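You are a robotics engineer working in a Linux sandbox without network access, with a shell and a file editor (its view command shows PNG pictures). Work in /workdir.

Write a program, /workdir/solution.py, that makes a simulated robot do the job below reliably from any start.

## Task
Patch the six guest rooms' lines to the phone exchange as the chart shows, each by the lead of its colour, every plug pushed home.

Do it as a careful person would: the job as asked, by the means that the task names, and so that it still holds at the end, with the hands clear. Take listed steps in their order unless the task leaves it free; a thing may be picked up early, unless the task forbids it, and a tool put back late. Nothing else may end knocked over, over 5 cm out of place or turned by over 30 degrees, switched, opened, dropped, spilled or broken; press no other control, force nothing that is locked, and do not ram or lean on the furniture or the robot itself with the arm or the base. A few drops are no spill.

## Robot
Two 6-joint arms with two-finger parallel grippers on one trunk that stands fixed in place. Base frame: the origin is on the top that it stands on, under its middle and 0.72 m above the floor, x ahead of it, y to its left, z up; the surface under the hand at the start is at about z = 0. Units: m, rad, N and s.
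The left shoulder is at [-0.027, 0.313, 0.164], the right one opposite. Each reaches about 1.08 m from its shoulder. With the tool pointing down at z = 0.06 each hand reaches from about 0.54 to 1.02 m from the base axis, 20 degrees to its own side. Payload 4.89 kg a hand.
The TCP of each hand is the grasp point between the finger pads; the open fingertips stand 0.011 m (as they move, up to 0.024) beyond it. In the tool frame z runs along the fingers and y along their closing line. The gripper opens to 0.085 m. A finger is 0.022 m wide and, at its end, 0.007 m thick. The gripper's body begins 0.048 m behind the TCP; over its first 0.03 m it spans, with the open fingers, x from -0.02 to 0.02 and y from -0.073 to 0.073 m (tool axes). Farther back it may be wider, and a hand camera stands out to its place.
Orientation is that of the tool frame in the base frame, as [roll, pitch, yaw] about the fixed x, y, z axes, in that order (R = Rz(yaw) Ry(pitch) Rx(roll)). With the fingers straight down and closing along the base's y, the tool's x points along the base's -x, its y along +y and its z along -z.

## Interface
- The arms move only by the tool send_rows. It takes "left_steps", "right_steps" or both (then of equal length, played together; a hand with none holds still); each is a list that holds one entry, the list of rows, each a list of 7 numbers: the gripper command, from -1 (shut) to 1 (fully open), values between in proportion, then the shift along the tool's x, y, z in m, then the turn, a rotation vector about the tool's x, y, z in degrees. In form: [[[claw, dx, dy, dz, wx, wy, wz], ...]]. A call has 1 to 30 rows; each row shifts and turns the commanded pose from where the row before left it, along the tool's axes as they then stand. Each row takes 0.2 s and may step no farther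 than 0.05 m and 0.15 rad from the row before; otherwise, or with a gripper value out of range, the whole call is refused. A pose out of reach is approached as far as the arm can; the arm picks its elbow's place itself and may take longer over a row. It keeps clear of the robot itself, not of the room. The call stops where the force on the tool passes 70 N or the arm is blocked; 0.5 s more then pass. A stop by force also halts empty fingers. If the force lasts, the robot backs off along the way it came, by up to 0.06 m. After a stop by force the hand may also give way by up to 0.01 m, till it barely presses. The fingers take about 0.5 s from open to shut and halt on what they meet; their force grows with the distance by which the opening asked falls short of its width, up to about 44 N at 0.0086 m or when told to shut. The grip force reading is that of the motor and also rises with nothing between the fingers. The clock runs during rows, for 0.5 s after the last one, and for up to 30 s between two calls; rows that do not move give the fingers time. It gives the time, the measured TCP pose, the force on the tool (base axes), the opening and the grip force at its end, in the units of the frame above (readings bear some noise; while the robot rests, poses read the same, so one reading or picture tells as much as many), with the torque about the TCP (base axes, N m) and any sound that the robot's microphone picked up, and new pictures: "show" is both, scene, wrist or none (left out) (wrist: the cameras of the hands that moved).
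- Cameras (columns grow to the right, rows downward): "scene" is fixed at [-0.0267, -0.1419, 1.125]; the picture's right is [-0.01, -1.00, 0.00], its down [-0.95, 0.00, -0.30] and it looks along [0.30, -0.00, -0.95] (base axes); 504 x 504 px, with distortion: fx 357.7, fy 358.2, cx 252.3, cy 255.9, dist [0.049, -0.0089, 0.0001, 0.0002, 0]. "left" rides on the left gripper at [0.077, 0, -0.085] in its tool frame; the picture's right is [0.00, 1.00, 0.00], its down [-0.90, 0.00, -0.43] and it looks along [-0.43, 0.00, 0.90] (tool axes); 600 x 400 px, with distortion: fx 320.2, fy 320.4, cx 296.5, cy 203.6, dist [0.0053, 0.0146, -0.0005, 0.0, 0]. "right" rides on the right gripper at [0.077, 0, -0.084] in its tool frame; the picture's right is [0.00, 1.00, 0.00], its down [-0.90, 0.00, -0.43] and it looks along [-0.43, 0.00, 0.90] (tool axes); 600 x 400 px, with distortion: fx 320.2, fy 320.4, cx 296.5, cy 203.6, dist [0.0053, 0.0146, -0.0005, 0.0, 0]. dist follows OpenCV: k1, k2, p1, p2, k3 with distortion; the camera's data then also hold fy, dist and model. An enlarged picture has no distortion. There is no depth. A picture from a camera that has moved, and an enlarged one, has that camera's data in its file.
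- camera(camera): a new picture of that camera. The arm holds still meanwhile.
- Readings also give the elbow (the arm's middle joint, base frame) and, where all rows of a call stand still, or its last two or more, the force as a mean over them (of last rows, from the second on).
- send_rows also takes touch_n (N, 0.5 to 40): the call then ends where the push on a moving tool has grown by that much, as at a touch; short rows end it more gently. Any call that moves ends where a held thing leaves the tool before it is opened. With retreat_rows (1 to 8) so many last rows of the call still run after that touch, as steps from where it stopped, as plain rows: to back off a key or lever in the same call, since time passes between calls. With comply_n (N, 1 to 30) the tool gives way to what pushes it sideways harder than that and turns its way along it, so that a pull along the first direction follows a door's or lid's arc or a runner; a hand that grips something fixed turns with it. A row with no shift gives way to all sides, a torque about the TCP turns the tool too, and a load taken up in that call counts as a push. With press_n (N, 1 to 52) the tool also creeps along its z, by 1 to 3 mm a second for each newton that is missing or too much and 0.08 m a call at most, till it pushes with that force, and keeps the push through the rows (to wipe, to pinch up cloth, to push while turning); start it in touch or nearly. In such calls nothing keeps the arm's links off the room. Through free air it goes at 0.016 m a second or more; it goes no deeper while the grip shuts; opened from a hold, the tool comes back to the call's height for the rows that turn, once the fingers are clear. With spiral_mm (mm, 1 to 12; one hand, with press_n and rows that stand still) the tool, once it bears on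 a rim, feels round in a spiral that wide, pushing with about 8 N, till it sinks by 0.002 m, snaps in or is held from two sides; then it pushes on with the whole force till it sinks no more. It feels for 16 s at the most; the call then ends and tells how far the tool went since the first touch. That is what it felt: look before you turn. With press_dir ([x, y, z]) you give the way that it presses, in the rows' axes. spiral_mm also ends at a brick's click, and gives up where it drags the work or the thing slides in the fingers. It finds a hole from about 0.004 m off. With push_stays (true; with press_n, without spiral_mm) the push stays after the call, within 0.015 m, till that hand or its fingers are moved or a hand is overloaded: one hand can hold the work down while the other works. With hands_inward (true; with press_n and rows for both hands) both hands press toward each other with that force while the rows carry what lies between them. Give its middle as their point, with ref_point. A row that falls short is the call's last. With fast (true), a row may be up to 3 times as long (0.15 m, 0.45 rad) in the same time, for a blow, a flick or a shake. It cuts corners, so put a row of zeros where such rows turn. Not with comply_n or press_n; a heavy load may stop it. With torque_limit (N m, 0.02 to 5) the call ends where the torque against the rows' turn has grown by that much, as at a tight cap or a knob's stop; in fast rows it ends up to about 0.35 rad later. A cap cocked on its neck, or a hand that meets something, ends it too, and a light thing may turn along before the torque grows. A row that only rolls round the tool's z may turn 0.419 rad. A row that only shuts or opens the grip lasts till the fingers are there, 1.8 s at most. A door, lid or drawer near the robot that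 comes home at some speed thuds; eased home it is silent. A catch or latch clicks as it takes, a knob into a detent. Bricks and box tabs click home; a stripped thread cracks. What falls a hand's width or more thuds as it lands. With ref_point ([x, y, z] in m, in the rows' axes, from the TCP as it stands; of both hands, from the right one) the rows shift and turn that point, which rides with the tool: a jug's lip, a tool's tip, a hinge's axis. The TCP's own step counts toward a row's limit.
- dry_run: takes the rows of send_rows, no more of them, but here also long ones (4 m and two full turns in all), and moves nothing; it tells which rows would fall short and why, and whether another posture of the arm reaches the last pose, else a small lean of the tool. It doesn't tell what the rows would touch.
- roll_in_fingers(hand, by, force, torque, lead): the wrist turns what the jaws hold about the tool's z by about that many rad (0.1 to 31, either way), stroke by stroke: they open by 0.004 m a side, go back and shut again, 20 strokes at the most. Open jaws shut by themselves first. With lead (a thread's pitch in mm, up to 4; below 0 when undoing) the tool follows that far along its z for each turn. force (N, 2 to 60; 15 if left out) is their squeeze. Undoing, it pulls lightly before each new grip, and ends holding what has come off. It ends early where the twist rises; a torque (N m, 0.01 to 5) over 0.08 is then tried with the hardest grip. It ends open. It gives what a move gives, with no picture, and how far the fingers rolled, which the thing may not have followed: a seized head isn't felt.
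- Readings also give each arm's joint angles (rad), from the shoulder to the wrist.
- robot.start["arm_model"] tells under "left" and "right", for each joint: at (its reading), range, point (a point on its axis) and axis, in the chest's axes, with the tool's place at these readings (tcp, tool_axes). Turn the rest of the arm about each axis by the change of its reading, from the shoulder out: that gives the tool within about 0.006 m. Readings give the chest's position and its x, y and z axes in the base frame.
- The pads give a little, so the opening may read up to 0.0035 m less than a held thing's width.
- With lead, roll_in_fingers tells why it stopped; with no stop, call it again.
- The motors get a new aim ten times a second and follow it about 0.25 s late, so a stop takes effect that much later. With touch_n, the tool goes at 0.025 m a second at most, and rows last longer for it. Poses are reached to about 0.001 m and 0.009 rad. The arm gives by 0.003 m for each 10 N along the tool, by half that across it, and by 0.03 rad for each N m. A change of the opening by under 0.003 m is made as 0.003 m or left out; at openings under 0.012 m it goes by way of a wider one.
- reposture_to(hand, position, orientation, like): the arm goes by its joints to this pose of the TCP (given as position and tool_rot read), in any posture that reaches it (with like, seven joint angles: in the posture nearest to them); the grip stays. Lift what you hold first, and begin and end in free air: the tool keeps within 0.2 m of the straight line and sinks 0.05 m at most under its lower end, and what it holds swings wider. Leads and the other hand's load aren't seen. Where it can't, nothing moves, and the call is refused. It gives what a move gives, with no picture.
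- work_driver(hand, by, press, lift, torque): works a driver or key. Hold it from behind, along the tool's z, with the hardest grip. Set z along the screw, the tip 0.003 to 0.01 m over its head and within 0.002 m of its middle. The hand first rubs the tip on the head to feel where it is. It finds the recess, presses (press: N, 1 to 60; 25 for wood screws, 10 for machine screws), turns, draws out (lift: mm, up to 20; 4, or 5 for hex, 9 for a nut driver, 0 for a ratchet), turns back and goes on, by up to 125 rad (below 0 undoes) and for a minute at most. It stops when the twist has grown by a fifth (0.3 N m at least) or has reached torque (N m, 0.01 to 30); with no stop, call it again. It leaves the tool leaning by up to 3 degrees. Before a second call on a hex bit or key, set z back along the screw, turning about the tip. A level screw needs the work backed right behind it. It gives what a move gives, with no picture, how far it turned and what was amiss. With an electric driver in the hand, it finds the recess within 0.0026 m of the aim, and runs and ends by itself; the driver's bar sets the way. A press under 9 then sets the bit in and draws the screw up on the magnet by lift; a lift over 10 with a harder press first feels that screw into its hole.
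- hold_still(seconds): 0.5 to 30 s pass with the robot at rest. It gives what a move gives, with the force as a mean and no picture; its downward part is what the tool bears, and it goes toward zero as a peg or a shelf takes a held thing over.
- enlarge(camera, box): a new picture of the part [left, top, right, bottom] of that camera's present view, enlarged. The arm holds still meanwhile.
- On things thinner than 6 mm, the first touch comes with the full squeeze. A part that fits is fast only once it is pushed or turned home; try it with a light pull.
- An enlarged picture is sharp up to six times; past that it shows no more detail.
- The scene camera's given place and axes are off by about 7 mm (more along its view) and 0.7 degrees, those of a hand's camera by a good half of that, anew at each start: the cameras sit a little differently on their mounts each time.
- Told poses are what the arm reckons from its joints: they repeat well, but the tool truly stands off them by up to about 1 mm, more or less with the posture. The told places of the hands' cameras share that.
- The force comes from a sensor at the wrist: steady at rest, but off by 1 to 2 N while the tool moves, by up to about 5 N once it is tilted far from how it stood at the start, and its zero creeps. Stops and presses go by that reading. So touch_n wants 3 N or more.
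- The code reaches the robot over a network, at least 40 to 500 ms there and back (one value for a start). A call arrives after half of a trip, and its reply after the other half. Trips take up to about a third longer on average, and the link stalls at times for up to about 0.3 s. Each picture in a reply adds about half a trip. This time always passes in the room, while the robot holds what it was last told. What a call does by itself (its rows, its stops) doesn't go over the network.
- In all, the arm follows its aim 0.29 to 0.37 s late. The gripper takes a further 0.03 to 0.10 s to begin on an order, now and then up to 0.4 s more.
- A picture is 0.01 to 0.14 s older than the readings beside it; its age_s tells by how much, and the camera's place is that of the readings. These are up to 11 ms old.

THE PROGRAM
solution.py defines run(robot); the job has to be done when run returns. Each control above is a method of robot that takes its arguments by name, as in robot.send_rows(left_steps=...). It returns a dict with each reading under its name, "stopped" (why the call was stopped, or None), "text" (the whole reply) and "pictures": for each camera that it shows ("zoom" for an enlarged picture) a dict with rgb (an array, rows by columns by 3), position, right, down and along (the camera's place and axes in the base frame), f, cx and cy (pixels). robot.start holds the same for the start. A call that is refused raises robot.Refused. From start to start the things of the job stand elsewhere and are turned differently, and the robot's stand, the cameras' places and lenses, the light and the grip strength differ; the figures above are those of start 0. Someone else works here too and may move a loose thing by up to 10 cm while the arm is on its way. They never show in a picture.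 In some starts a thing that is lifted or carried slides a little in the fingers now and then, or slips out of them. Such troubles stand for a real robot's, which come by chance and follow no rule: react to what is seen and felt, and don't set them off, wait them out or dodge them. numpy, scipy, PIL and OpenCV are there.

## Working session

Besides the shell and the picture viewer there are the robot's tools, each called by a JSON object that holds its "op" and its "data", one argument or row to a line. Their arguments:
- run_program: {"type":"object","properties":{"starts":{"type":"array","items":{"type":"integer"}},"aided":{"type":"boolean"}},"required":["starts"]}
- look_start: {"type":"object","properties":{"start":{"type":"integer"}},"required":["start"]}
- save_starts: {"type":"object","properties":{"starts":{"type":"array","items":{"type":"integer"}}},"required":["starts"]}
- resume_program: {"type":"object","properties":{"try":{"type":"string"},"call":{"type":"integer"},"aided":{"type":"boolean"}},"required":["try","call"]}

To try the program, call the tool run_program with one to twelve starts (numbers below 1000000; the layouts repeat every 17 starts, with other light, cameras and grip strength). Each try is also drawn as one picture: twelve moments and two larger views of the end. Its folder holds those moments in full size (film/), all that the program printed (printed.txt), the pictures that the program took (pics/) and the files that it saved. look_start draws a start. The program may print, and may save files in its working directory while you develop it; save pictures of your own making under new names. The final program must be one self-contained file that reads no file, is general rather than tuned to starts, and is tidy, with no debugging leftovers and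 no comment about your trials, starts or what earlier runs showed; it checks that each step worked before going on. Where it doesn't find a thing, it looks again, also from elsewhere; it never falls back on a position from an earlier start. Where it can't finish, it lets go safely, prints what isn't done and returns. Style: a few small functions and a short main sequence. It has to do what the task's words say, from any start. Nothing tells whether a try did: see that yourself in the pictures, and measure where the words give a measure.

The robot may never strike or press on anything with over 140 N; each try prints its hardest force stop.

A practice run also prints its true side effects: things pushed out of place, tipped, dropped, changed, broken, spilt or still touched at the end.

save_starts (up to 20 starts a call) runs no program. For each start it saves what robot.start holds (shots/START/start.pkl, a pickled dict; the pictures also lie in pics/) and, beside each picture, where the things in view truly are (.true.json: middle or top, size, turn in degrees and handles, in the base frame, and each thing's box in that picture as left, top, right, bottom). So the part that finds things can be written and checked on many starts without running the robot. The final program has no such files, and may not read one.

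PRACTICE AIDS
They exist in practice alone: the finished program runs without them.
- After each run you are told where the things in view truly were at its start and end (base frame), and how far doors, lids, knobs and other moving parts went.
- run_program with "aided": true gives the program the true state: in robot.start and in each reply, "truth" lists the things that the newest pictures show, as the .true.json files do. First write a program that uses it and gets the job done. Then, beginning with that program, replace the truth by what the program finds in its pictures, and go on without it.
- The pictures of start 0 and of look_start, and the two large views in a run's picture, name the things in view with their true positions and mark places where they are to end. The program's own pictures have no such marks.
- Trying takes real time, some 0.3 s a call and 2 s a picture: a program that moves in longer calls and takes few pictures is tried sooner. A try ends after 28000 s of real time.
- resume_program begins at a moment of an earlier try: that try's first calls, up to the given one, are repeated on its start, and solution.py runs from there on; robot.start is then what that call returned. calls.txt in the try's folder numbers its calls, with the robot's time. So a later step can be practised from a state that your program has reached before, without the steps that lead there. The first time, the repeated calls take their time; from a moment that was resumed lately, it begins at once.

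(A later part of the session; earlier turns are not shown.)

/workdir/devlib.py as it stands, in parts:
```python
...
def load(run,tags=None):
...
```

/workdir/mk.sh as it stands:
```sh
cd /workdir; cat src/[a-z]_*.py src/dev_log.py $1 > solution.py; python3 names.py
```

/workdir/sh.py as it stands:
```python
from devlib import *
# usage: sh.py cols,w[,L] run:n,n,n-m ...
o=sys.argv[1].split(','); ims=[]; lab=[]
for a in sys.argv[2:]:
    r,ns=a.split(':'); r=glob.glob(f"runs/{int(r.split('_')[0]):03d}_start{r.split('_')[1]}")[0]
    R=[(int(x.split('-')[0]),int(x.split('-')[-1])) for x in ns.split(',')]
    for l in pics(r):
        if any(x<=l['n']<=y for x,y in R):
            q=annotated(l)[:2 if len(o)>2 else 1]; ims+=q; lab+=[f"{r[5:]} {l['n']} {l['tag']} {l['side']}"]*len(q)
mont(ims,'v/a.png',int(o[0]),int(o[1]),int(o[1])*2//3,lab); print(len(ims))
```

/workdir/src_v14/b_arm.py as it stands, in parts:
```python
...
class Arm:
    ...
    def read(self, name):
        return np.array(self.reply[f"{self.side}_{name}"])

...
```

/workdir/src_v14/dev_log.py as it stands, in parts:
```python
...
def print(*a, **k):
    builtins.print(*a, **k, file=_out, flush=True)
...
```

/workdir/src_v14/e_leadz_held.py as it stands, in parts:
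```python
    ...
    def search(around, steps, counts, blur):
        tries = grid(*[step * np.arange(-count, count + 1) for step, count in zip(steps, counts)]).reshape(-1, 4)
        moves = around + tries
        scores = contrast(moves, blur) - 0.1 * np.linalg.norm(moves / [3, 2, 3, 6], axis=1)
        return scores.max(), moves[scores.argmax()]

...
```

View /workdir/v/a.png

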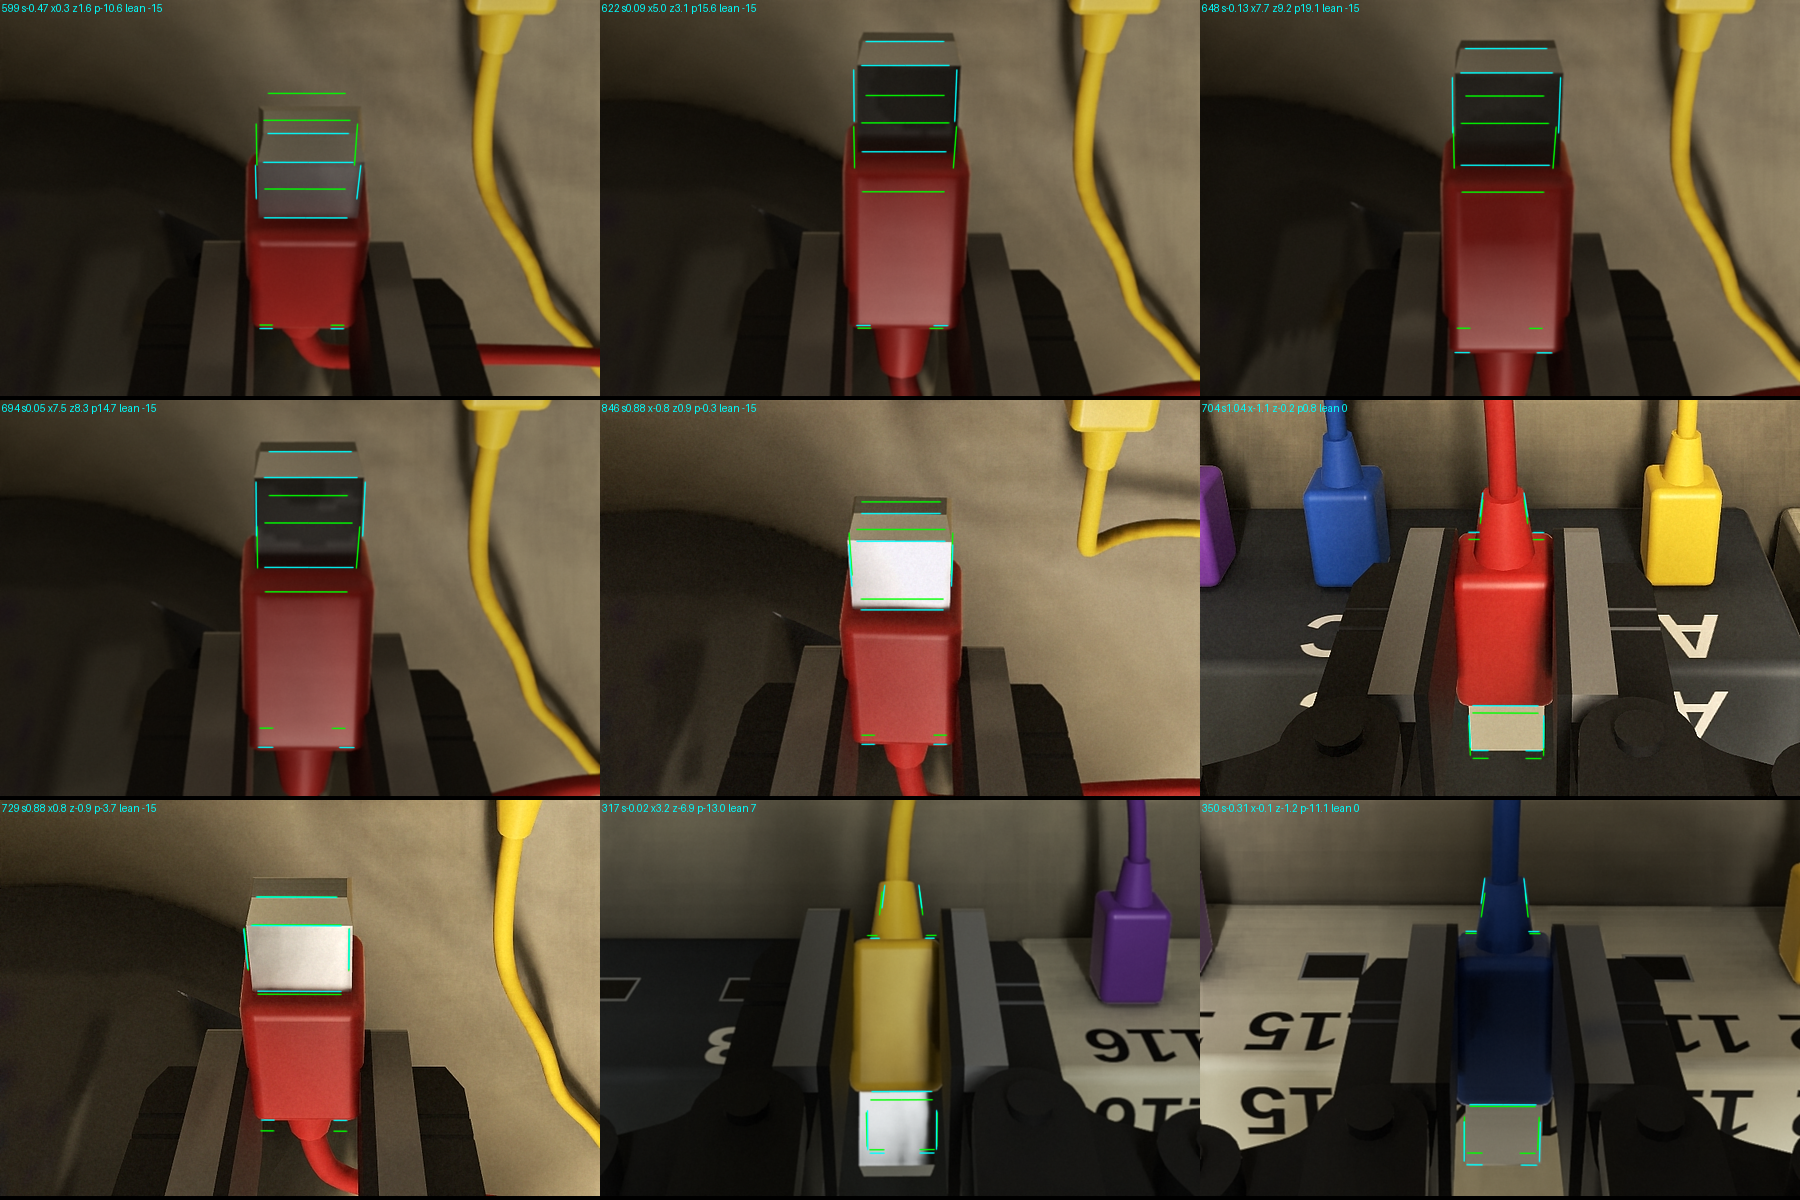

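```bash
cd /workdir && sed -n '/call 294/,/call 531/p' runs/044_start387/out.txt | cut -c1-230; awk '$1>=450 && $1<=531' runs/044_start387/dry.txt | cut -c1-230 | head -30; python3 lg.py 44_370 | cut -c1-300; python3 lg.py 43_353 -a | grep yellow; python3 sh.py 5,390 44_387:265-455
```

```text
yellow -> exchange A  call 294 t 355.9
  grasp left direct score 0.94 [-12. 409.   7.] [45.  7. -0.] 0.026000000000000002 
  took 0.0149 28.7

  held -0.02 x 3.2 z -6.9 pitch -13.0 gap 0.0149 
    push -3.0 -> -2.5 [1.2 0.9 0.8] heard: snap
    push 6.0 -> 2.4 [-11.5   1.7   2.7] heard: snap
    push -3.0 -> -2.7 [ 0.8  1.6 -0.4] heard: snap
    push -3.0 -> -2.8 [ 1.   0.9 -0.1] heard: snap
    push 6.0 -> 2.7 [-12.    2.5   2.7] heard: snap
    push -3.0 -> -3.1 [1.2 1.6 0.1] heard: snap
    push -3.0 -> -2.9 [ 0.5  1.2 -0.7] heard: snap
    push 6.0 -> 2.6 [-11.3   1.7   3.2] heard: snap
    push 20.0 -> 7.3 [-32.   -0.6  -7.6] 
    push 24.0 -> 13.8 [-26.3   0.   -6.6] 
    push 28.0 -> 16.1 [-30.6   0.8  -6.9] 
    push 16.1 -> 16.1 [ 0.   1.2 -0.1] 
    push -3.0 -> -3.2 [ 1.3  1.8 -0.1] 
    push -3.0 -> -3.4 [0.7 1.2 0.1] 
    push 6.0 -> 5.8 [-0.1  1.   0.2] 
    push 20.0 -> 16.6 [-10.6   2.3   2.7] 
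    push 24.0 -> 17.6 [-18.3   2.6   2.8] 
    push 28.0 -> 17.6 [-31.    0.4   4.4] 
    push 17.6 -> 17.8 [0.2 1.3 0.8] 
    push -3.0 -> -2.8 [1.4 1.6 0.7] 
    push -3.0 -> -3.0 [0.5 1.7 0.3] 
    push 6.0 -> 5.6 [-0.4  1.3  0.5] 
    push 20.0 -> 17.8 [-6.6  0.8  1.9] 
    push 24.0 -> 17.9 [-17.4   1.9   3.6] 
    push 28.0 -> 17.9 [-32.3   1.4   7.2] 
    push 17.9 -> 18.0 [0.3 1.5 0.6] 
    push -3.0 -> -3.2 [0.7 1.6 0.6] 
    push -3.0 -> -2.5 [1.8 1.7 1.6] 
    push 6.0 -> 6.0 [0.3 1.4 0.7] 
    push 20.0 -> 17.4 [-8.1  3.1  3.1] 
    push 24.0 -> 17.4 [-21.3   0.2   5.7] 
    push 28.0 -> 17.5 [-32.7   1.2   7.9] 
    push 17.5 -> 17.4 [-0.2  1.4  1.3] 
    push -3.0 -> -2.8 [1.  1.5 0.9] 
    push -3.0 -> -2.7 [ 0.4  1.6 -0.6] 
    push 6.0 -> 5.7 [-0.1  1.4 -0.6] 
    push 20.0 -> 17.8 [-7.2  0.6  1.2] 
    push 24.0 -> 18.5 [-15.9   1.8   1.4] 
    push 28.0 -> 18.4 [-29.5   3.1   3.1] 
    push 18.4 -> 19.0 [0.4 1.2 0. ] 
    push -3.0 -> -2.9 [ 1.2  1.4 -0.2] 
  NOT IN
  lay 0.9 0 [ 91. 512.   7.] 45 TIPPED
   !! 366 ["stopped in row 15 (left hand): the force on the tool changed by as much as was asked; the commanded pose now lies on the row's line, as far along as the tool got"]
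yellow -> exchange A  call 368 t 540.3
  grasp left direct score 0.67 [ 60. 459.   7.] [107.   0.   0.] 0.026000000000000002 
  took 0.0195 28.2
  rock 22 0.0139
Trying the yellow lead again: the plug lies on its side.
yellow -> exchange A  call 387 t 574.4
  grasp left pin score 0.67 [ 60. 488.   7.] [92.  0.  0.] 0.026000000000000002 
  took 0.0076 28.3

   !! 405 ["stopped in row 21 (right hand): the force on the tool changed by as much as was asked; the commanded pose now lies on the row's line, as far along as the tool got"]
  NOT HANDED

   !! 415 ["stopped in row 21 (right hand): the force on the tool changed by as much as was asked; the commanded pose now lies on the row's line, as far along as the tool got"]
  NOT HANDED

   !! 425 ["stopped in row 21 (right hand): the force on the tool changed by as much as was asked; the commanded pose now lies on the row's line, as far along as the tool got"]
  NOT HANDED
  lay 3.1 20 [-33. 381.   7.] 142 TIPPED
yellow -> exchange A  call 435 t 765.1
  grasp right direct score 0.66 [-30. 380.   7.] [107.   0.   0.] 0.026000000000000002 
  took 0.0201 28.9
  rock 22 0.0139
Trying the yellow lead again: the plug lies on its side.
yellow -> exchange A  call 453 t 805.4
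Trying the yellow lead again: the right arm did not get out of the way.
yellow -> exchange A  call 531 t 805.4
454 right hand would fall short: row 1 (row 1: joint 3 at its end (1 is at the shoulder); short by 0.026 m and 0.0 rad; another posture of the arm reaches the last pose)
455 right hand would fall short: row 1 (row 1: joint 3 at its end (1 is at the shoulder); short by 0.026 m and 0.0 rad; another posture of the arm reaches the last pose)
456 right hand would fall short: row 1 (row 1: joint 3 at its end (1 is at the shoulder); short by 0.026 m and 0.0 rad; another posture of the arm reaches the last pose)
457 right hand would fall short: row 1 (row 1: joint 3 at its end (1 is at the shoulder); short by 0.026 m and 0.0 rad; another posture of the arm reaches the last pose)
458 right hand would fall short: row 1 (row 1: joint 3 at its end (1 is at the shoulder); short by 0.013 m and 0.0 rad; another posture of the arm reaches the last pose)
459 right hand would fall short: row 1 (row 1: joint 3 at its end (1 is at the shoulder); short by 0.026 m and 0.0 rad; another posture of the arm reaches the last pose)
460 right hand would fall short: row 1 (row 1: joint 3 at its end (1 is at the shoulder); short by 0.026 m and 0.0 rad; another posture of the arm reaches the last pose)
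461 right hand would fall short: row 1 (row 1: joint 3 at its end (1 is at the shoulder); short by 0.026 m and 0.0 rad; another posture of the arm reaches the last pose)
462 right hand would fall short: row 1, 2, 3, 4, 5 (row 1: joint 3 at its end (1 is at the shoulder); short by 0.011 m and 0.0 rad; no clear posture reaches the last pose from here; it does with the tool turned by [0.157, -0.506, 
463 right hand would fall short: row 1, 2, 3, 4, 5, 6, 7, 8 (row 1: joint 3 at its end (1 is at the shoulder); short by 0.011 m and 0.0 rad; no clear posture reaches the last pose from here; it does with the tool turned by [0.506,
464 right hand would fall short: row 1, 2, 3, 4, 5, 6, 7, 8 (row 1: joint 3 at its end (1 is at the shoulder); short by 0.011 m and 0.0 rad; no clear posture reaches the last pose from here; it does with the tool turned by [0.157,
465 right hand would fall short: row 1, 2, 3, 4, 5, 6, 7, 8, 9 (row 1: joint 3 at its end (1 is at the shoulder); short by 0.011 m and 0.0 rad; no clear posture reaches the last pose from here)
466 right hand would fall short: row 1, 2, 3, 4, 5, 6, 7, 8, 9, 10, 11 (row 1: joint 3 at its end (1 is at the shoulder); short by 0.011 m and 0.0 rad; no clear posture reaches the last pose from here)
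467 right hand would fall short: row 1, 2, 3, 4, 5, 6, 7, 8, 9, 10, 11 (row 1: joint 3 at its end (1 is at the shoulder); short by 0.011 m and 0.0 rad; no clear posture reaches the last pose from here)
468 right hand would fall short: row 1, 3 (row 1: joint 3 at its end (1 is at the shoulder); short by 0.011 m and 0.0 rad; another posture of the arm reaches the last pose)
469 right hand would fall short: row 1 (row 1: joint 3 at its end (1 is at the shoulder); short by 0.011 m and 0.0 rad; another posture of the arm reaches the last pose)
470 right hand would fall short: row 1, 3, 5, 7 (row 1: joint 3 at its end (1 is at the shoulder); short by 0.011 m and 0.0 rad; another posture of the arm reaches the last pose)
471 right hand would fall short: row 1, 2, 3, 4, 5, 6, 7, 8, 9 (row 1: joint 3 at its end (1 is at the shoulder); short by 0.011 m and 0.0 rad; no clear posture reaches the last pose from here; it does with the tool turned by [0.5
472 right hand would fall short: row 1, 2, 3, 4, 5, 6, 7, 8, 9, 10, 11 (row 1: joint 3 at its end (1 is at the shoulder); short by 0.011 m and 0.0 rad; no clear posture reaches the last pose from here; it does with the tool turned
473 right hand would fall short: row 1, 2, 3, 4, 5, 6, 7, 8, 9, 10, 11 (row 1: joint 3 at its end (1 is at the shoulder); short by 0.011 m and 0.0 rad; no clear posture reaches the last pose from here; it does with the tool turned
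474 right hand would fall short: row 1, 2, 3, 4, 5, 6, 7, 8, 9, 10, 11, 12 (row 1: joint 3 at its end (1 is at the shoulder); short by 0.011 m and 0.0 rad; no clear posture reaches the last pose from here)
475 right hand would fall short: row 1, 2, 3, 4, 5, 6, 7, 8, 9, 10, 11, 12, 13 (row 1: joint 3 at its end (1 is at the shoulder); short by 0.011 m and 0.0 rad; no clear posture reaches the last pose from here)
476 right hand would fall short: row 1, 2, 3, 4, 5, 6, 7, 8, 9, 10, 11, 12, 13 (row 1: joint 3 at its end (1 is at the shoulder); short by 0.011 m and 0.0 rad; no clear posture reaches the last pose from here)
477 right hand would fall short: row 1, 3, 4, 5, 6, 7, 8, 9 (row 1: joint 3 at its end (1 is at the shoulder); short by 0.011 m and 0.0 rad; another posture of the arm reaches the last pose)
478 right hand would fall short: row 1, 3, 5, 7, 9 (row 1: joint 3 at its end (1 is at the shoulder); short by 0.011 m and 0.0 rad; another posture of the arm reaches the last pose)
479 right hand would fall short: row 1, 2, 3, 4, 5, 6, 7, 8, 9, 10 (row 1: joint 3 at its end (1 is at the shoulder); short by 0.011 m and 0.0 rad; another posture of the arm reaches the last pose)
480 right hand would fall short: row 1 (row 1: joint 3 at its end (1 is at the shoulder); short by 0.026 m and 0.0 rad; another posture of the arm reaches the last pose)
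481 right hand would fall short: row 1 (row 1: joint 3 at its end (1 is at the shoulder); short by 0.026 m and 0.0 rad; another posture of the arm reaches the last pose)
482 right hand would fall short: row 1 (row 1: joint 3 at its end (1 is at the shoulder); short by 0.026 m and 0.0 rad; another posture of the arm reaches the last pose)
483 right hand would fall short: row 1 (row 1: joint 3 at its end (1 is at the shoulder); short by 0.026 m and 0.0 rad; another posture of the arm reaches the last pose)
== runs/044_start370
yellow>A@294 | left direct 0.94 [-9 410 7] [45 7 -0] 0.026 | took 0.0147 25.4 | !! 313 the held thing left the tool; the commanded pose is now the measured one'] | !! 313 heard: thud | T: the lead did not come up in the fingers | !! 319 touch 
red>111@417 | right pin 0.81 [110 -309 7] [-19 0 0] 0.026 | took 0.0115 25.5 | lay 2.3 0 [147 -291 7] -9
green>E@504 | right direct 0.94 [63 -281 7] [-2 0 0] 0.02 | took 0.0147 25.4 | held -0.28 x 1.1 z -1.0 pitch -15.7 gap 0.0147 | NOT IN | lay 3.5 0 [166 -285 7] -2 TIPPED | !! 566 touch 
LEFT [] 633 1059.4
yellow>112@270 | left direct 0.92 [55 457 7] [-15 0 0] 0.02 | took 0.0149 29.2 | held 0.07 x 0.8 z -0.2 pitch -3.3 gap 0.0149 | in at 0.0 0.0
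yellow>A@294 | left direct 0.93 [-7 412 7] [45 7 -0] 0.026 | took 0.0149 28.8 | held 0.66 x -0.8 z 0.0 pitch -0.3 gap 0.0149 | in at 0.0 0.0
13
```

View /workdir/v/a.png

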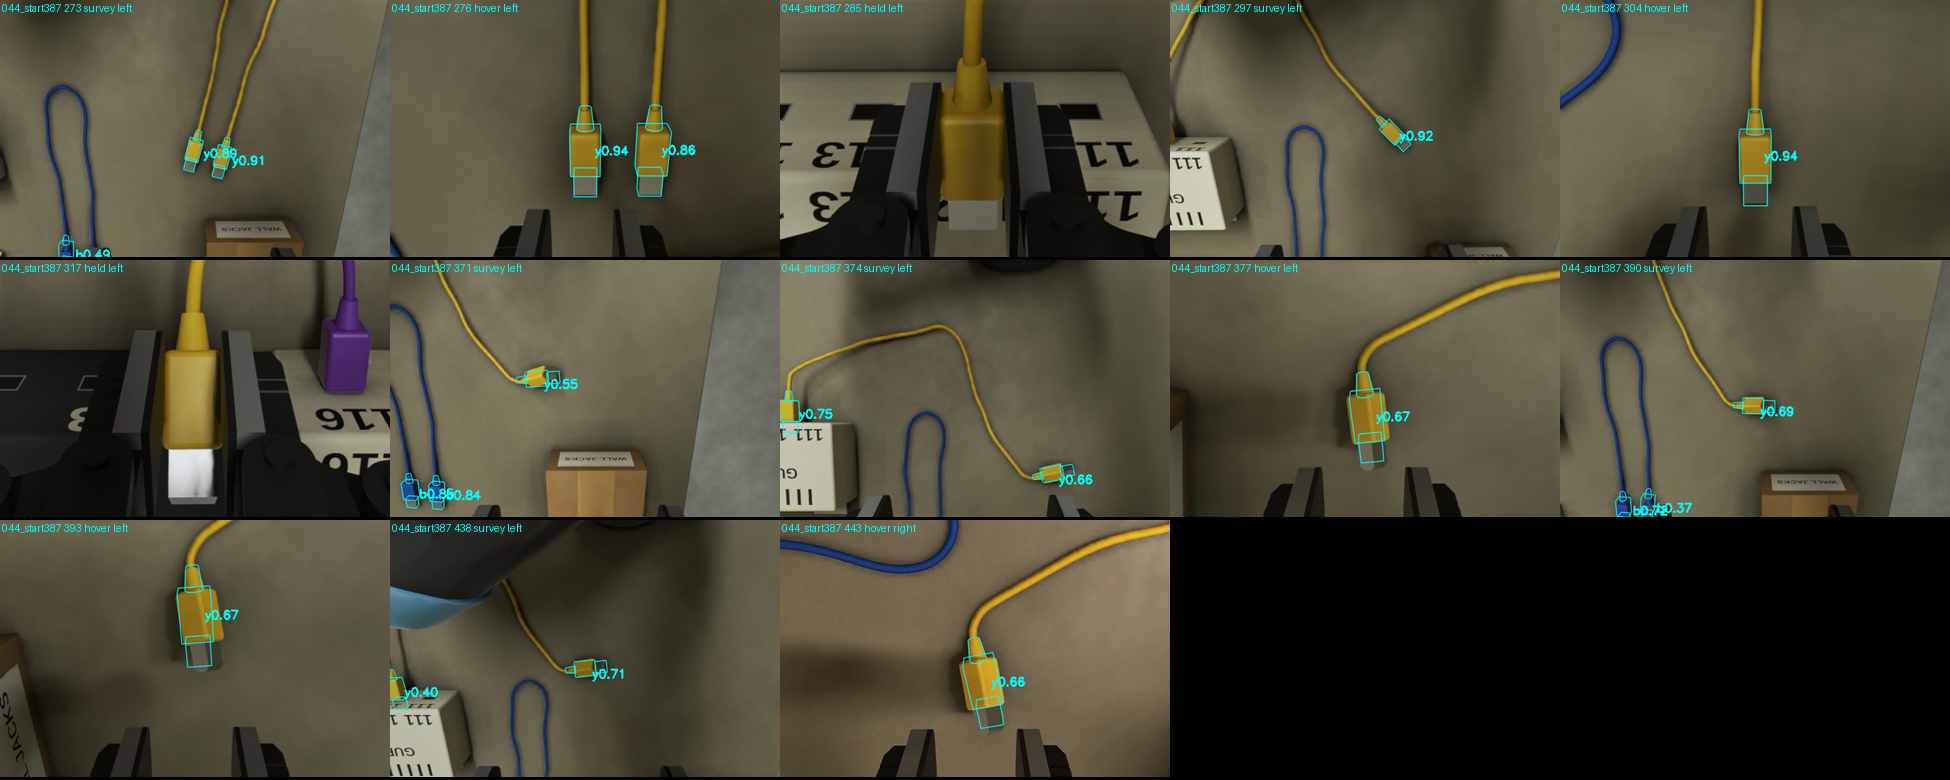

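```bash
cd /workdir && sed -n '440,456p' runs/044_start387/calls.txt; python3 rs.py 044_start387 443 '
a = desk.arms[1]
print(now["text"])
print(a.aim, a.joints(a.frame), a.radius(a.frame))
for d in [(0,0,.01),(0,0,-.01),(0,-.01,0),(0,.01,0),(.01,0,0),(-.01,0,0)]:
    print(d, robot.dry_run(right_steps=[a.rows([a.aim+[*d,0,0,0]])])["text"])
import PIL.Image; PIL.Image.fromarray(robot.r.camera(camera="scene")["pictures"]["scene"]["rgb"]).save("sc.png")
'; python3 -c "
import pickle; st=pickle.load(open('shots/0/start.pkl','rb')); print(st['arm_model']['right'])"
```

```text
440 778.5 s send_rows
441 778.8 s dry_run
442 784.4 s send_rows
443 784.7 s enlarge
444 785.9 s dry_run
445 787.3 s send_rows
446 792.4 s send_rows
447 793.8 s send_rows
448 794.1 s dry_run
449 795.9 s send_rows
450 797.9 s send_rows
451 799.3 s send_rows
452 800.6 s send_rows
453 805.4 s send_rows
454 805.7 s dry_run
455 806.0 s dry_run
456 806.4 s dry_run
unused meddle
[False, True, False, False, False, True, False, False, False, True, False, False]
{'at': [-0.7395, -0.51348, 0.0, 1.89124, 1.37794, 1.57045, -0.7395], 'range': [[-2.96706, 2.96706], [-1.65806, 1.95477], [0.0, 0.0], [0.03491, 2.86234], [-1.15192, 4.76475], [-2.96706, 2.96706], [-3.05433, 3.05433]], 'point': [[0.06, -0.42, 0.0], [0.153, -0.3181, 0.0], [0.153, -0.3181, 0.0], [-0.0895, -0.2741, 0.3702], [0.1947, -0.5334, 0.4454], [0.2803, -0.4396, 0.4454], [0.3542, -0.507, 0.3454]], 'axis': [[0.0, 0.0, 1.0], [0.674, 0.7388, 0.0], [0.0, 0.0, 0.0], [0.674, 0.7388, 0.0], [-0.674, -0.7388, 0.0], [-0.7388, 0.674, -0.0001], [0.0004, 0.0002, -1.0]], 'slides': [False, False, False, False, False, False, False], 'tcp': [0.3543, -0.507, 0.2034], 'tool_axes': [[-1.0, 0.0001, -0.0004], [0.0001, 1.0, 0.0002], [0.0004, 0.0002, -1.0]]}
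```

{"op": "resume_program", "data": {
  "try": "044_start387",
  "call": 453
}}

```text
start 387: the program ran to its end; ended at 810 s after 10 calls; force stops 0; side effects: none; picture: runs/045_start387/film.png
truly, at the start (base frame, m): red patch lead middle [0.353, -0.294, 0.008]; red phone plug middle [0.47, -0.256, 0.007], turned -80.0 degrees; red phone plug middle [0.476, -0.29, 0.007], turned -80.0 degrees; yellow patch lead middle [0.248, 0.503, 0.003]; yellow phone plug middle [0.373, 0.488, 0.007], turned -105.0 degrees; yellow phone plug middle [0.364, 0.455, 0.007], turned -105.0 degrees; green patch lead middle [0.252, -0.291, 0.003]; blue patch lead middle [0.389, 0.316, 0.003]; blue phone plug middle [0.515, 0.319, 0.007], turned -96.0 degrees; blue phone plug middle [0.511, 0.285, 0.007], turned -96.0 degrees; white patch lead middle [0.34, -0.356, 0.003]; white phone plug middle [0.464, -0.337, 0.007], turned -89.0 degrees; white phone plug middle [0.465, -0.371, 0.007], turned -89.0 degrees; purple patch lead middle [0.218, 0.281, 0.003]; purple phone plug middle [0.339, 0.314, 0.007], turned -83.0 degrees; purple phone plug middle [0.343, 0.28, 0.007], turned -83.0 degrees
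truly, at the end (base frame, m): red patch lead middle [0.353, -0.294, 0.008]; red phone plug middle [0.47, -0.256, 0.007], turned -80.0 degrees; red phone plug middle [0.476, -0.29, 0.007], turned -80.0 degrees; yellow patch lead middle [0.188, 0.256, 0.007]; yellow phone plug middle [0.275, 0.383, 0.015], turned -25.0 degrees; yellow phone plug middle [0.294, 0.171, 0.03], turned -90.0 degrees; green patch lead middle [0.252, -0.291, 0.003]; green phone plug middle [0.377, -0.281, 0.007], turned -93.0 degrees; green phone plug middle [0.375, -0.315, 0.007], turned -93.0 degrees; blue patch lead middle [0.389, 0.31, 0.003]; blue phone plug middle [0.515, 0.319, 0.007], turned -95.0 degrees; blue phone plug middle [0.512, 0.285, 0.007], turned -95.0 degrees; white patch lead middle [0.34, -0.356, 0.003]; white phone plug middle [0.464, -0.337, 0.007], turned -89.0 degrees; white phone plug middle [0.465, -0.371, 0.007], turned -89.0 degrees; purple patch lead middle [0.189, -0.053, 0.013]
```

```bash
cd /workdir; cat runs/045_start387/out.txt; sed -n '/call 435/,/call 453/p' runs/044_start387/out.txt; awk '$1>=500 && $1<=531' runs/044_start387/dry.txt | cut -c1-160
```

```text
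time: 806.7
left_position: [0.0885, 0.1503, 0.6508]
left_tool_rot: [3.141, 0.001, -3.14]
left_ft_force: [1.3, 0.8, -0.9]
left_mean force: [1.28, 0.53, -0.81]
left_wrist_torque: [-0.11, 0.2, 0.03]
left_finger_gap: 0.0604
left_gripper_force: 0.0
left_joint angles: [0.951, -0.232, 0.0, 0.869, 0.639, 1.573, 0.953]
left_elbow: [-0.0031, 0.4959, 0.5782]
right_position: [0.311, 0.3891, 0.1043]
right_tool_rot: [2.761, 0.004, -1.277]
right_ft_force: [0.2, 0.6, 0.1]
right_mean force: [0.3, 0.59, -0.04]
right_wrist_torque: [-0.05, 0.0, 0.02]
right_finger_gap: 0.0201
right_gripper_force: 0.1
right_joint angles: [1.037, 1.319, 0.0, 0.026, 1.063, 1.314, -0.866]
right_elbow: [0.2629, -0.062, 0.2699]
chest position: [-0.0, 0.0, 0.164]
chest axes: [[1.0, 0.0, 0.0], [0.0, 1.0, 0.0], [0.0, 0.0, 1.0]]
[  0.3035   0.3869   0.0848 106.8333  -0.2292  21.8064] None 0.8998804771875337
(0, 0, 0.01) right hand would fall short: row 1 (row 1: joint 3 at its end (1 is at the shoulder); short by 0.011 m and 0.0 rad; another posture of the arm reaches the last pose)
(0, 0, -0.01) every row is in reach
(0, -0.01, 0) every row is in reach
(0, 0.01, 0) right hand would fall short: row 1 (row 1: joint 3 at its end (1 is at the shoulder); short by 0.012 m and 0.0 rad; no clear posture reaches the last pose from here; it does with the tool turned by [0.227, -0.122, -0.07] rad about the base axes)
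(0.01, 0, 0) right hand would fall short: row 1 (row 1: joint 3 at its end (1 is at the shoulder); short by 0.011 m and 0.0 rad; no clear posture reaches the last pose from here; it does with the tool turned by [0.227, -0.122, -0.07] rad about the base axes)
(-0.01, 0, 0) every row is in reach
yellow -> exchange A  call 435 t 765.1
  grasp right direct score 0.66 [-30. 380.   7.] [107.   0.   0.] 0.026000000000000002 
  took 0.0201 28.9
  rock 22 0.0139
Trying the yellow lead again: the plug lies on its side.
yellow -> exchange A  call 453 t 805.4
500 right hand would fall short: row 1, 2, 3, 4, 5, 6, 7, 8, 9, 10, 11, 12 (row 1: joint 3 at its end (1 is at the shoulder); short by 0.011 m and 0.0 rad; no c
501 right hand would fall short: row 1, 2, 3, 4, 5, 6, 7, 8, 9, 10, 11, 12, 13 (row 1: joint 3 at its end (1 is at the shoulder); short by 0.011 m and 0.0 rad; 
502 right hand would fall short: row 1, 2, 3, 4, 5, 6, 7, 8, 9, 10, 11, 12, 13 (row 1: joint 3 at its end (1 is at the shoulder); short by 0.011 m and 0.0 rad; 
503 right hand would fall short: row 1, 3, 4, 5, 6, 7, 8, 9 (row 1: joint 3 at its end (1 is at the shoulder); short by 0.011 m and 0.0 rad; another posture of 
504 right hand would fall short: row 1, 3, 5, 7, 9 (row 1: joint 3 at its end (1 is at the shoulder); short by 0.011 m and 0.0 rad; another posture of the arm r
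505 right hand would fall short: row 1, 2, 3, 4, 5, 6, 7, 8, 9, 10 (row 1: joint 3 at its end (1 is at the shoulder); short by 0.011 m and 0.0 rad; another post
506 right hand would fall short: row 1 (row 1: joint 3 at its end (1 is at the shoulder); short by 0.026 m and 0.0 rad; another posture of the arm reaches the l
507 right hand would fall short: row 1 (row 1: joint 3 at its end (1 is at the shoulder); short by 0.026 m and 0.0 rad; another posture of the arm reaches the l
508 right hand would fall short: row 1 (row 1: joint 3 at its end (1 is at the shoulder); short by 0.026 m and 0.0 rad; another posture of the arm reaches the l
509 right hand would fall short: row 1 (row 1: joint 3 at its end (1 is at the shoulder); short by 0.026 m and 0.0 rad; another posture of the arm reaches the l
510 right hand would fall short: row 1 (row 1: joint 3 at its end (1 is at the shoulder); short by 0.013 m and 0.0 rad; another posture of the arm reaches the l
511 right hand would fall short: row 1 (row 1: joint 3 at its end (1 is at the shoulder); short by 0.026 m and 0.0 rad; another posture of the arm reaches the l
512 right hand would fall short: row 1 (row 1: joint 3 at its end (1 is at the shoulder); short by 0.026 m and 0.0 rad; another posture of the arm reaches the l
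513 right hand would fall short: row 1 (row 1: joint 3 at its end (1 is at the shoulder); short by 0.026 m and 0.0 rad; another posture of the arm reaches the l
514 right hand would fall short: row 1, 2, 3, 4, 5 (row 1: joint 3 at its end (1 is at the shoulder); short by 0.011 m and 0.0 rad; no clear posture reaches the
515 right hand would fall short: row 1, 2, 3, 4, 5, 6, 7, 8 (row 1: joint 3 at its end (1 is at the shoulder); short by 0.011 m and 0.0 rad; no clear posture re
516 right hand would fall short: row 1, 2, 3, 4, 5, 6, 7, 8 (row 1: joint 3 at its end (1 is at the shoulder); short by 0.011 m and 0.0 rad; no clear posture re
517 right hand would fall short: row 1, 2, 3, 4, 5, 6, 7, 8, 9 (row 1: joint 3 at its end (1 is at the shoulder); short by 0.011 m and 0.0 rad; no clear posture
518 right hand would fall short: row 1, 2, 3, 4, 5, 6, 7, 8, 9, 10, 11 (row 1: joint 3 at its end (1 is at the shoulder); short by 0.011 m and 0.0 rad; no clear
519 right hand would fall short: row 1, 2, 3, 4, 5, 6, 7, 8, 9, 10, 11 (row 1: joint 3 at its end (1 is at the shoulder); short by 0.011 m and 0.0 rad; no clear
520 right hand would fall short: row 1, 3 (row 1: joint 3 at its end (1 is at the shoulder); short by 0.011 m and 0.0 rad; another posture of the arm reaches th
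521 right hand would fall short: row 1 (row 1: joint 3 at its end (1 is at the shoulder); short by 0.011 m and 0.0 rad; another posture of the arm reaches the l
522 right hand would fall short: row 1, 3, 5, 7 (row 1: joint 3 at its end (1 is at the shoulder); short by 0.011 m and 0.0 rad; another posture of the arm reac
523 right hand would fall short: row 1, 2, 3, 4, 5, 6, 7, 8, 9 (row 1: joint 3 at its end (1 is at the shoulder); short by 0.011 m and 0.0 rad; no clear posture
524 right hand would fall short: row 1, 2, 3, 4, 5, 6, 7, 8, 9, 10, 11 (row 1: joint 3 at its end (1 is at the shoulder); short by 0.011 m and 0.0 rad; no clear
525 right hand would fall short: row 1, 2, 3, 4, 5, 6, 7, 8, 9, 10, 11 (row 1: joint 3 at its end (1 is at the shoulder); short by 0.011 m and 0.0 rad; no clear
526 right hand would fall short: row 1, 2, 3, 4, 5, 6, 7, 8, 9, 10, 11, 12 (row 1: joint 3 at its end (1 is at the shoulder); short by 0.011 m and 0.0 rad; no c
527 right hand would fall short: row 1, 2, 3, 4, 5, 6, 7, 8, 9, 10, 11, 12, 13 (row 1: joint 3 at its end (1 is at the shoulder); short by 0.011 m and 0.0 rad; 
528 right hand would fall short: row 1, 2, 3, 4, 5, 6, 7, 8, 9, 10, 11, 12, 13 (row 1: joint 3 at its end (1 is at the shoulder); short by 0.011 m and 0.0 rad; 
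529 right hand would fall short: row 1, 3, 4, 5, 6, 7, 8, 9 (row 1: joint 3 at its end (1 is at the shoulder); short by 0.011 m and 0.0 rad; another posture of 
530 right hand would fall short: row 1, 3, 5, 7, 9 (row 1: joint 3 at its end (1 is at the shoulder); short by 0.011 m and 0.0 rad; another posture of the arm r
531 right hand would fall short: row 1, 2, 3, 4, 5, 6, 7, 8, 9, 10 (row 1: joint 3 at its end (1 is at the shoulder); short by 0.011 m and 0.0 rad; another post
```

```bash
cd /workdir && cat > t40.py <<'E'
import re,glob,numpy as np
np.set_printoptions(precision=1,suppress=True,linewidth=200)
rows=[]
for f in sorted(glob.glob('runs/0[2-4]*/out.txt')):
    for p in re.split(r'\n(?=\w+ -> )',open(f).read())[1:]:
        m=re.search(r'held (\S+) x (\S+) z (\S+) pitch (\S+)',p)
        if not m: continue
        P=re.findall(r'push (\S+) -> (\S+) \[\s*(\S+)',p)
        P=[(float(a),float(b),-float(c)) for a,b,c in P]
        o=re.search(r' in at (.*)',p); o=o.group(1) if o else 'NOTIN' if 'NOT IN' in p else 'regrip'
        probes=[(round(P[i][2]-P[i-1][2],1),P[i][1]) for i in range(1,len(P)) if P[i][0]==6]
        rows.append((f[5:-8],p[:22].split('  ')[0],*map(float,m.groups()),o,probes))
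print(len(rows))
ok=[r for r in rows if r[6][0] in '-0123' and r[7]]
F=np.array([r[7][-1][0] for r in ok]); print('force pct',np.percentile(F,[50,75,90,95,98,99,100]), len(F))
S=np.array([r[2] for r in ok]); print('score pct',np.percentile(S,[0,1,2,5,10,25,50]).round(2).tolist())
for r in rows:
    if '044_start385' in r[0]: continue
    if abs(r[5])>6.5 or r[6]!='0.0 0.0' or (r[7] and r[7][-1][0]>7): print(*r)
E
python3 t40.py | cut -c1-200
```

```text
1472
force pct [ 4.1  4.7  5.5  6.1  6.6  7.5 12. ] 1359
score pct [-0.26, -0.1, -0.05, 0.03, 0.13, 0.28, 0.52]
021_start11 blue -> room 114 0.12 -2.1 2.8 -10.2 0.0 0.0 [(7.2, 3.7)]
021_start17 red -> room 111 0.19 -5.2 -1.2 10.3 NOTIN [(2.8, 5.3), (0.2, 5.6), (0.4, 6.2), (-0.1, 6.4), (0.8, 5.7), (0.1, 6.6), (0.0, 6.5)]
021_start17 red -> room 111 -0.38 8.3 -6.9 12.3 NOTIN [(1.1, 5.6), (-0.3, 5.9), (0.1, 6.0), (0.4, 5.7), (0.8, 5.6), (0.6, 6.0), (1.0, 6.0)]
021_start17 red -> room 111 -0.53 4.2 0.0 15.5 regrip []
021_start17 red -> room 111 -0.58 4.7 -4.0 15.7 regrip []
021_start17 red -> room 111 -0.5 0.9 -1.8 2.4 regrip []
021_start17 red -> room 111 -0.44 1.1 0.1 1.5 NOTIN [(0.5, 6.2), (0.0, 6.4), (0.9, 6.2), (0.5, 6.2), (0.8, 6.3), (0.5, 6.4), (0.4, 6.7)]
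021_start17 white -> exchange F 0.16 -1.3 0.8 -4.0 0.0 1.7 [(17.5, 0.4), (18.9, -0.5), (2.9, 5.5)]
021_start23 yellow -> exchange A 1.02 -0.6 -0.2 0.0 0.0 -1.7 [(14.1, 1.1), (7.7, 3.3)]
021_start24 red -> room 111 0.35 -0.8 0.7 4.7 0.0 0.0 [(12.0, 1.4)]
021_start24 white -> exchange F 0.35 -1.6 1.2 -2.7 0.0 3.4 [(19.7, 0.4), (7.6, 3.9), (3.3, 4.6), (13.3, 1.7), (15.8, 1.4), (18.1, 0.4), (4.6, 4.1)]
021_start31 green -> room 113 -0.8 7.3 -5.9 9.3 regrip []
021_start32 green -> room 113 0.17 -1.7 -1.3 0.3 0.0 0.0 [(7.6, 3.0)]
023_start34 purple -> exchange D 0.83 -0.7 0.3 0.1 regrip []
023_start34 purple -> exchange D 0.46 -2.2 6.1 18.4 regrip []
023_start34 purple -> exchange D -0.64 -0.7 -6.4 3.7 regrip []
023_start34 purple -> exchange D -0.69 0.8 -2.0 14.8 regrip []
023_start34 purple -> exchange D -0.65 -2.6 3.6 18.0 regrip []
023_start34 purple -> exchange D -0.82 -5.7 1.7 2.3 regrip []
023_start34 blue -> exchange C 0.81 -0.5 -0.5 0.3 regrip []
023_start34 blue -> exchange C 0.68 -2.0 2.6 10.0 regrip []
023_start34 blue -> exchange C 0.61 -0.3 2.6 8.0 regrip []
023_start34 blue -> exchange C 0.68 0.6 1.8 13.3 regrip []
023_start34 blue -> exchange C 0.64 -0.9 2.6 13.0 regrip []
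023_start34 blue -> exchange C 0.5 0.0 3.0 16.7 regrip []
023_start34 blue -> exchange C 0.67 -1.8 3.3 10.6 regrip []
023_start34 blue -> exchange C 0.58 -1.2 3.0 14.4 regrip []
023_start34 blue -> exchange C 0.55 -0.6 3.0 17.3 regrip []
023_start34 blue -> exchange C 0.49 -0.8 3.3 14.6 regrip []
023_start34 blue -> exchange C 0.56 -0.2 3.0 14.0 regrip []
023_start34 yellow -> exchange A 0.91 -0.6 -0.4 -0.3 regrip []
023_start34 yellow -> exchange A 1.01 -1.4 -0.1 -0.4 regrip []
023_start34 yellow -> exchange A 0.73 -0.1 1.2 9.0 regrip []
023_start34 yellow -> exchange A 0.4 -1.1 4.5 20.0 regrip []
023_start34 yellow -> exchange A -0.62 4.2 -6.5 13.4 regrip []
023_start34 yellow -> exchange A -0.97 -6.0 -4.5 0.6 regrip []
023_start34 yellow -> exchange A -0.73 5.2 -1.5 19.3 regrip []
023_start34 yellow -> exchange A -0.62 2.2 -3.2 14.0 regrip []
023_start34 yellow -> exchange A -0.71 -3.8 -7.0 11.7 regrip []
023_start39 purple -> room 116 0.24 -0.3 2.4 11.7 0.0 0.0 [(4.4, 4.7)]
023_start39 purple -> exchange D -0.67 1.5 -4.1 11.7 regrip []
023_start39 purple -> exchange D -0.56 -1.8 1.4 -8.4 regrip []
023_start39 purple -> exchange D 0.42 0.4 -0.6 10.7 0.0 0.0 [(1.9, 5.4)]
023_start41 purple -> exchange D 0.05 -2.1 0.5 -12.3 regrip []
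023_start41 white -> exchange F 0.15 -2.1 1.0 -6.1 0.0 3.4 [(25.5, -0.7), (23.5, -0.9), (18.9, 0.6), (23.5, -0.6), (21.8, -0.9), (22.9, -0.8), (4.8, 5.1)]
023_start45 red -> room 111 -0.47 -0.7 0.3 -0.4 regrip []
023_start45 red -> room 111 -0.27 2.0 1.7 -5.3 regrip []
023_start45 red -> room 111 -0.48 -8.2 -5.4 13.0 regrip []
023_start45 red -> room 111 -0.36 -7.9 -5.4 13.0 regrip []
023_start45 red -> room 111 -0.49 -7.2 -5.9 13.4 regrip []
023_start45 red -> room 111 -0.41 -2.1 -3.0 13.1 regrip []
023_start45 red -> room 111 -0.43 -5.6 -5.0 13.1 regrip []
023_start45 red -> room 111 -0.46 -4.2 -3.9 11.8 regrip []
023_start45 red -> room 111 -0.38 -5.0 -4.4 11.9 regrip []
023_start45 red -> room 111 -0.39 -1.2 -4.0 12.1 regrip []
023_start45 red -> room 111 -0.45 -5.1 -3.4 13.4 regrip []
023_start45 red -> room 111 -0.41 -2.5 -3.7 12.7 regrip []
023_start45 red -> room 111 -0.48 -4.7 -4.3 13.0 regrip []
023_start45 red -> room 111 -0.55 -5.1 -4.5 13.1 regrip []
023_start45 red -> room 111 -0.53 -6.8 -4.9 12.7 regrip []
023_start45 red -> room 111 -0.41 -7.7 -5.4 13.4 regrip []
023_start45 red -> room 111 -0.35 -1.7 -4.1 10.9 regrip []
023_start45 red -> room 111 -0.47 -6.4 -5.3 12.7 regrip []
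023_start45 red -> room 111 -0.5 -7.0 -5.1 13.5 regrip []
023_start45 red -> room 111 -0.46 -1.2 -3.8 12.7 regrip []
023_start45 red -> room 111 -0.45 -1.5 -3.0 12.5 regrip []
023_start48 white -> exchange F 0.34 -1.9 0.4 -4.5 0.0 1.7 [(19.2, 0.5), (23.3, -0.7), (4.7, 4.4)]
024_start55 green -> exchange E 0.09 -1.5 -4.0 -13.4 0.0 1.7 [(21.2, -0.3), (22.5, -1.6), (8.2, 3.9)]
024_start55 white -> exchange F 0.13 -2.9 2.2 -7.2 0.0 3.4 [(25.4, -2.2), (26.0, -2.3), (22.1, -1.2), (24.1, -2.4), (25.9, -2.3), (24.9, -2.1), (7.6, 3.8)]
024_start58 white -> exchange F 0.32 -1.6 0.2 -5.1 1.5 0.0 [(18.2, 0.7), (21.1, -0.1), (13.1, 1.8), (4.3, 4.9)]
024_start63 yellow -> room 112 -0.19 -0.8 1.5 -9.3 0.0 0.0 [(7.8, 3.4)]
024_start66 green -> room 113 0.12 -1.8 -1.7 0.3 0.0 0.0 [(7.7, 2.9)]
027_start79 red -> room 111 0.26 -3.0 -0.8 2.4 0.0 -1.7 [(20.6, -2.8), (4.2, 3.9)]
027_start80 red -> room 111 -0.27 -1.7 0.9 -3.1 NOTIN [(9.6, 2.1), (2.5, 5.5), (0.5, 5.9), (0.4, 5.8), (1.0, 6.2), (3.0, 4.7), (0.5, 6.5)]
027_start80 white -> room 115 0.3 -5.0 2.9 9.0 0.0 0.0 [(3.7, 4.4)]
031_start1014 yellow -> room 112 0.26 -1.2 1.2 -2.2 0.0 0.0 [(11.4, 0.9)]
031_start1065 blue -> room 114 0.25 -0.1 1.8 14.4 0.0 0.0 [(4.6, 4.1)]
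031_start1082 yellow -> room 112 0.39 -2.6 2.7 6.7 0.0 0.0 [(6.4, 3.1)]
031_start1133 blue -> room 114 -0.02 0.0 -1.3 0.9 0.0 0.0 [(8.3, 2.9)]
031_start1150 yellow -> room 112 -0.01 -0.6 3.0 15.3 regrip []
032_start181 yellow -> room 112 0.34 -2.3 2.0 0.9 0.0 0.0 [(10.0, 1.9)]
034_start254 purple -> exchange D 0.39 -1.9 -3.6 -8.3 0.0 0.0 [(11.3, 3.5)]
036_start301 yellow -> exchange A 0.52 -2.0 3.0 -11.0 NOTIN [(8.8, 2.7), (1.0, 5.8), (1.7, 5.3), (5.0, 4.2), (1.1, 5.5), (0.6, 5.9), (0.2, 6.1)]
036_start302 red -> room 111 -0.94 8.7 -1.0 16.7 regrip []
036_start302 red -> room 111 -0.47 -0.6 4.0 10.4 regrip []
036_start302 red -> room 111 -1.16 -6.9 3.6 -4.5 regrip []
036_start302 green -> exchange E 0.46 0.8 -1.2 9.2 0.0 0.0 [(2.8, 5.6)]
040_start323 red -> exchange B 0.38 -0.7 3.5 18.1 0.0 0.0 [(4.6, 4.3)]
040_start323 white -> exchange F -0.38 5.1 0.6 13.9 regrip []
040_start325 yellow -> room 112 -0.2 -1.2 0.4 -11.9 regrip []
040_start325 yellow -> room 112 -0.09 -1.9 2.3 -12.8 regrip []
040_start325 yellow -> room 112 -0.49 -1.0 3.0 -12.3 regrip []
040_start325 yellow -> room 112 -0.06 -1.8 2.5 -12.7 regrip []
040_start325 yellow -> room 112 -0.85 -2.0 5.5 0.2 regrip []
040_start326 yellow -> exchange A 0.51 -0.7 2.5 16.1 0.0 0.0 [(4.6, 5.1)]
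040_start326 green -> room 113 0.31 1.6 1.1 8.7 0.0 0.0 [(5.5, 3.8)]
040_start329 white -> room 115 0.0 -0.9 2.4 10.4 0.0 0.0 [(5.3, 4.3)]
040_start331 white -> exchange F 0.16 -0.7 2.5 14.3 regrip []
040_start331 white -> exchange F 0.16 -0.8 2.0 9.4 0.0 0.0 [(7.4, 4.3)]
040_start331 white -> room 115 0.11 -1.4 0.7 1.4 NOTIN [(21.2, -1.2), (19.2, -1.0), (21.1, -0.9), (8.7, 3.2), (8.7, 3.5), (19.5, 1.3), (20.0, -0.3)]
040_start331 white -> room 115 0.03 -2.0 0.5 1.4 NOTIN [(17.5, -0.7), (17.4, -0.7), (18.4, -0.2), (17.3, -0.3), (20.8, -1.3), (19.8, -0.7), (22.4, -1.2)]
040_start331 white -> room 115 -0.13 -1.4 -1.3 -0.4 0.0 0.0 [(10.4, 1.7)]
040_start331 red -> exchange B -0.06 0.8 -0.9 -16.6 regrip []
040_start331 yellow -> exchange A 0.65 -0.7 2.4 8.3 0.0 0.0 [(3.3, 4.9)]
040_start335 yellow -> exchange A 0.36 -0.6 4.8 17.0 0.0 0.0 [(2.1, 5.2)]
040_start335 red -> room 111 0.13 0.2 2.5 18.3 0.0 0.0 [(2.7, 4.6)]
040_start336 red -> room 111 0.24 0.6 1.2 7.0 0.0 0.0 [(4.4, 4.9)]
040_start337 yellow -> exchange A 0.67 -1.5 1.8 12.0 0.0 0.0 [(3.9, 4.8)]
040_start337 green -> room 113 -0.16 2.5 -3.6 10.0 NOTIN [(0.9, 5.9), (1.9, 5.6), (1.3, 5.9), (1.8, 6.0), (1.8, 5.8), (2.3, 5.0), (0.5, 5.7)]
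040_start337 white -> room 115 -0.0 -0.4 -0.2 0.1 0.0 0.0 [(10.3, 3.0)]
040_start338 blue -> exchange C 0.61 -0.6 2.4 13.0 0.0 0.0 [(3.7, 4.6)]
040_start338 white -> room 115 0.33 -6.9 1.1 1.0 regrip []
040_start339 yellow -> exchange A 0.42 -2.7 3.4 17.1 0.0 0.0 [(5.2, 4.6)]
043_start343 blue -> room 114 -0.31 -0.1 -1.2 -11.1 regrip []
043_start343 blue -> exchange C 0.46 -1.2 0.3 8.2 0.0 0.0 [(4.9, 5.0)]
043_start344 green -> room 113 0.12 3.5 -5.3 -23.8 regrip []
043_start351 yellow -> room 112 -0.1 5.5 0.2 8.9 0.0 0.0 [(6.8, 3.4)]
044_start355 white -> room 115 -0.32 -1.1 -0.3 -0.7 regrip []
044_start355 red -> exchange B 0.14 -0.3 -1.4 0.3 0.0 0.0 [(10.2, 1.7)]
044_start368 green -> room 113 0.35 -0.8 0.7 -5.1 regrip []
044_start370 green -> exchange E -0.28 1.1 -1.0 -15.7 NOTIN [(13.3, 1.3), (18.9, 0.3), (8.2, 2.9), (10.7, 3.2), (0.8, 5.6), (1.0, 5.8), (0.4, 5.5)]
044_start387 yellow -> exchange A -0.02 3.2 -6.9 -13.0 NOTIN [(12.7, 2.4), (13.0, 2.7), (11.8, 2.6), (0.8, 5.8), (0.9, 5.6), (1.5, 6.0), (0.5, 5.7)]
```

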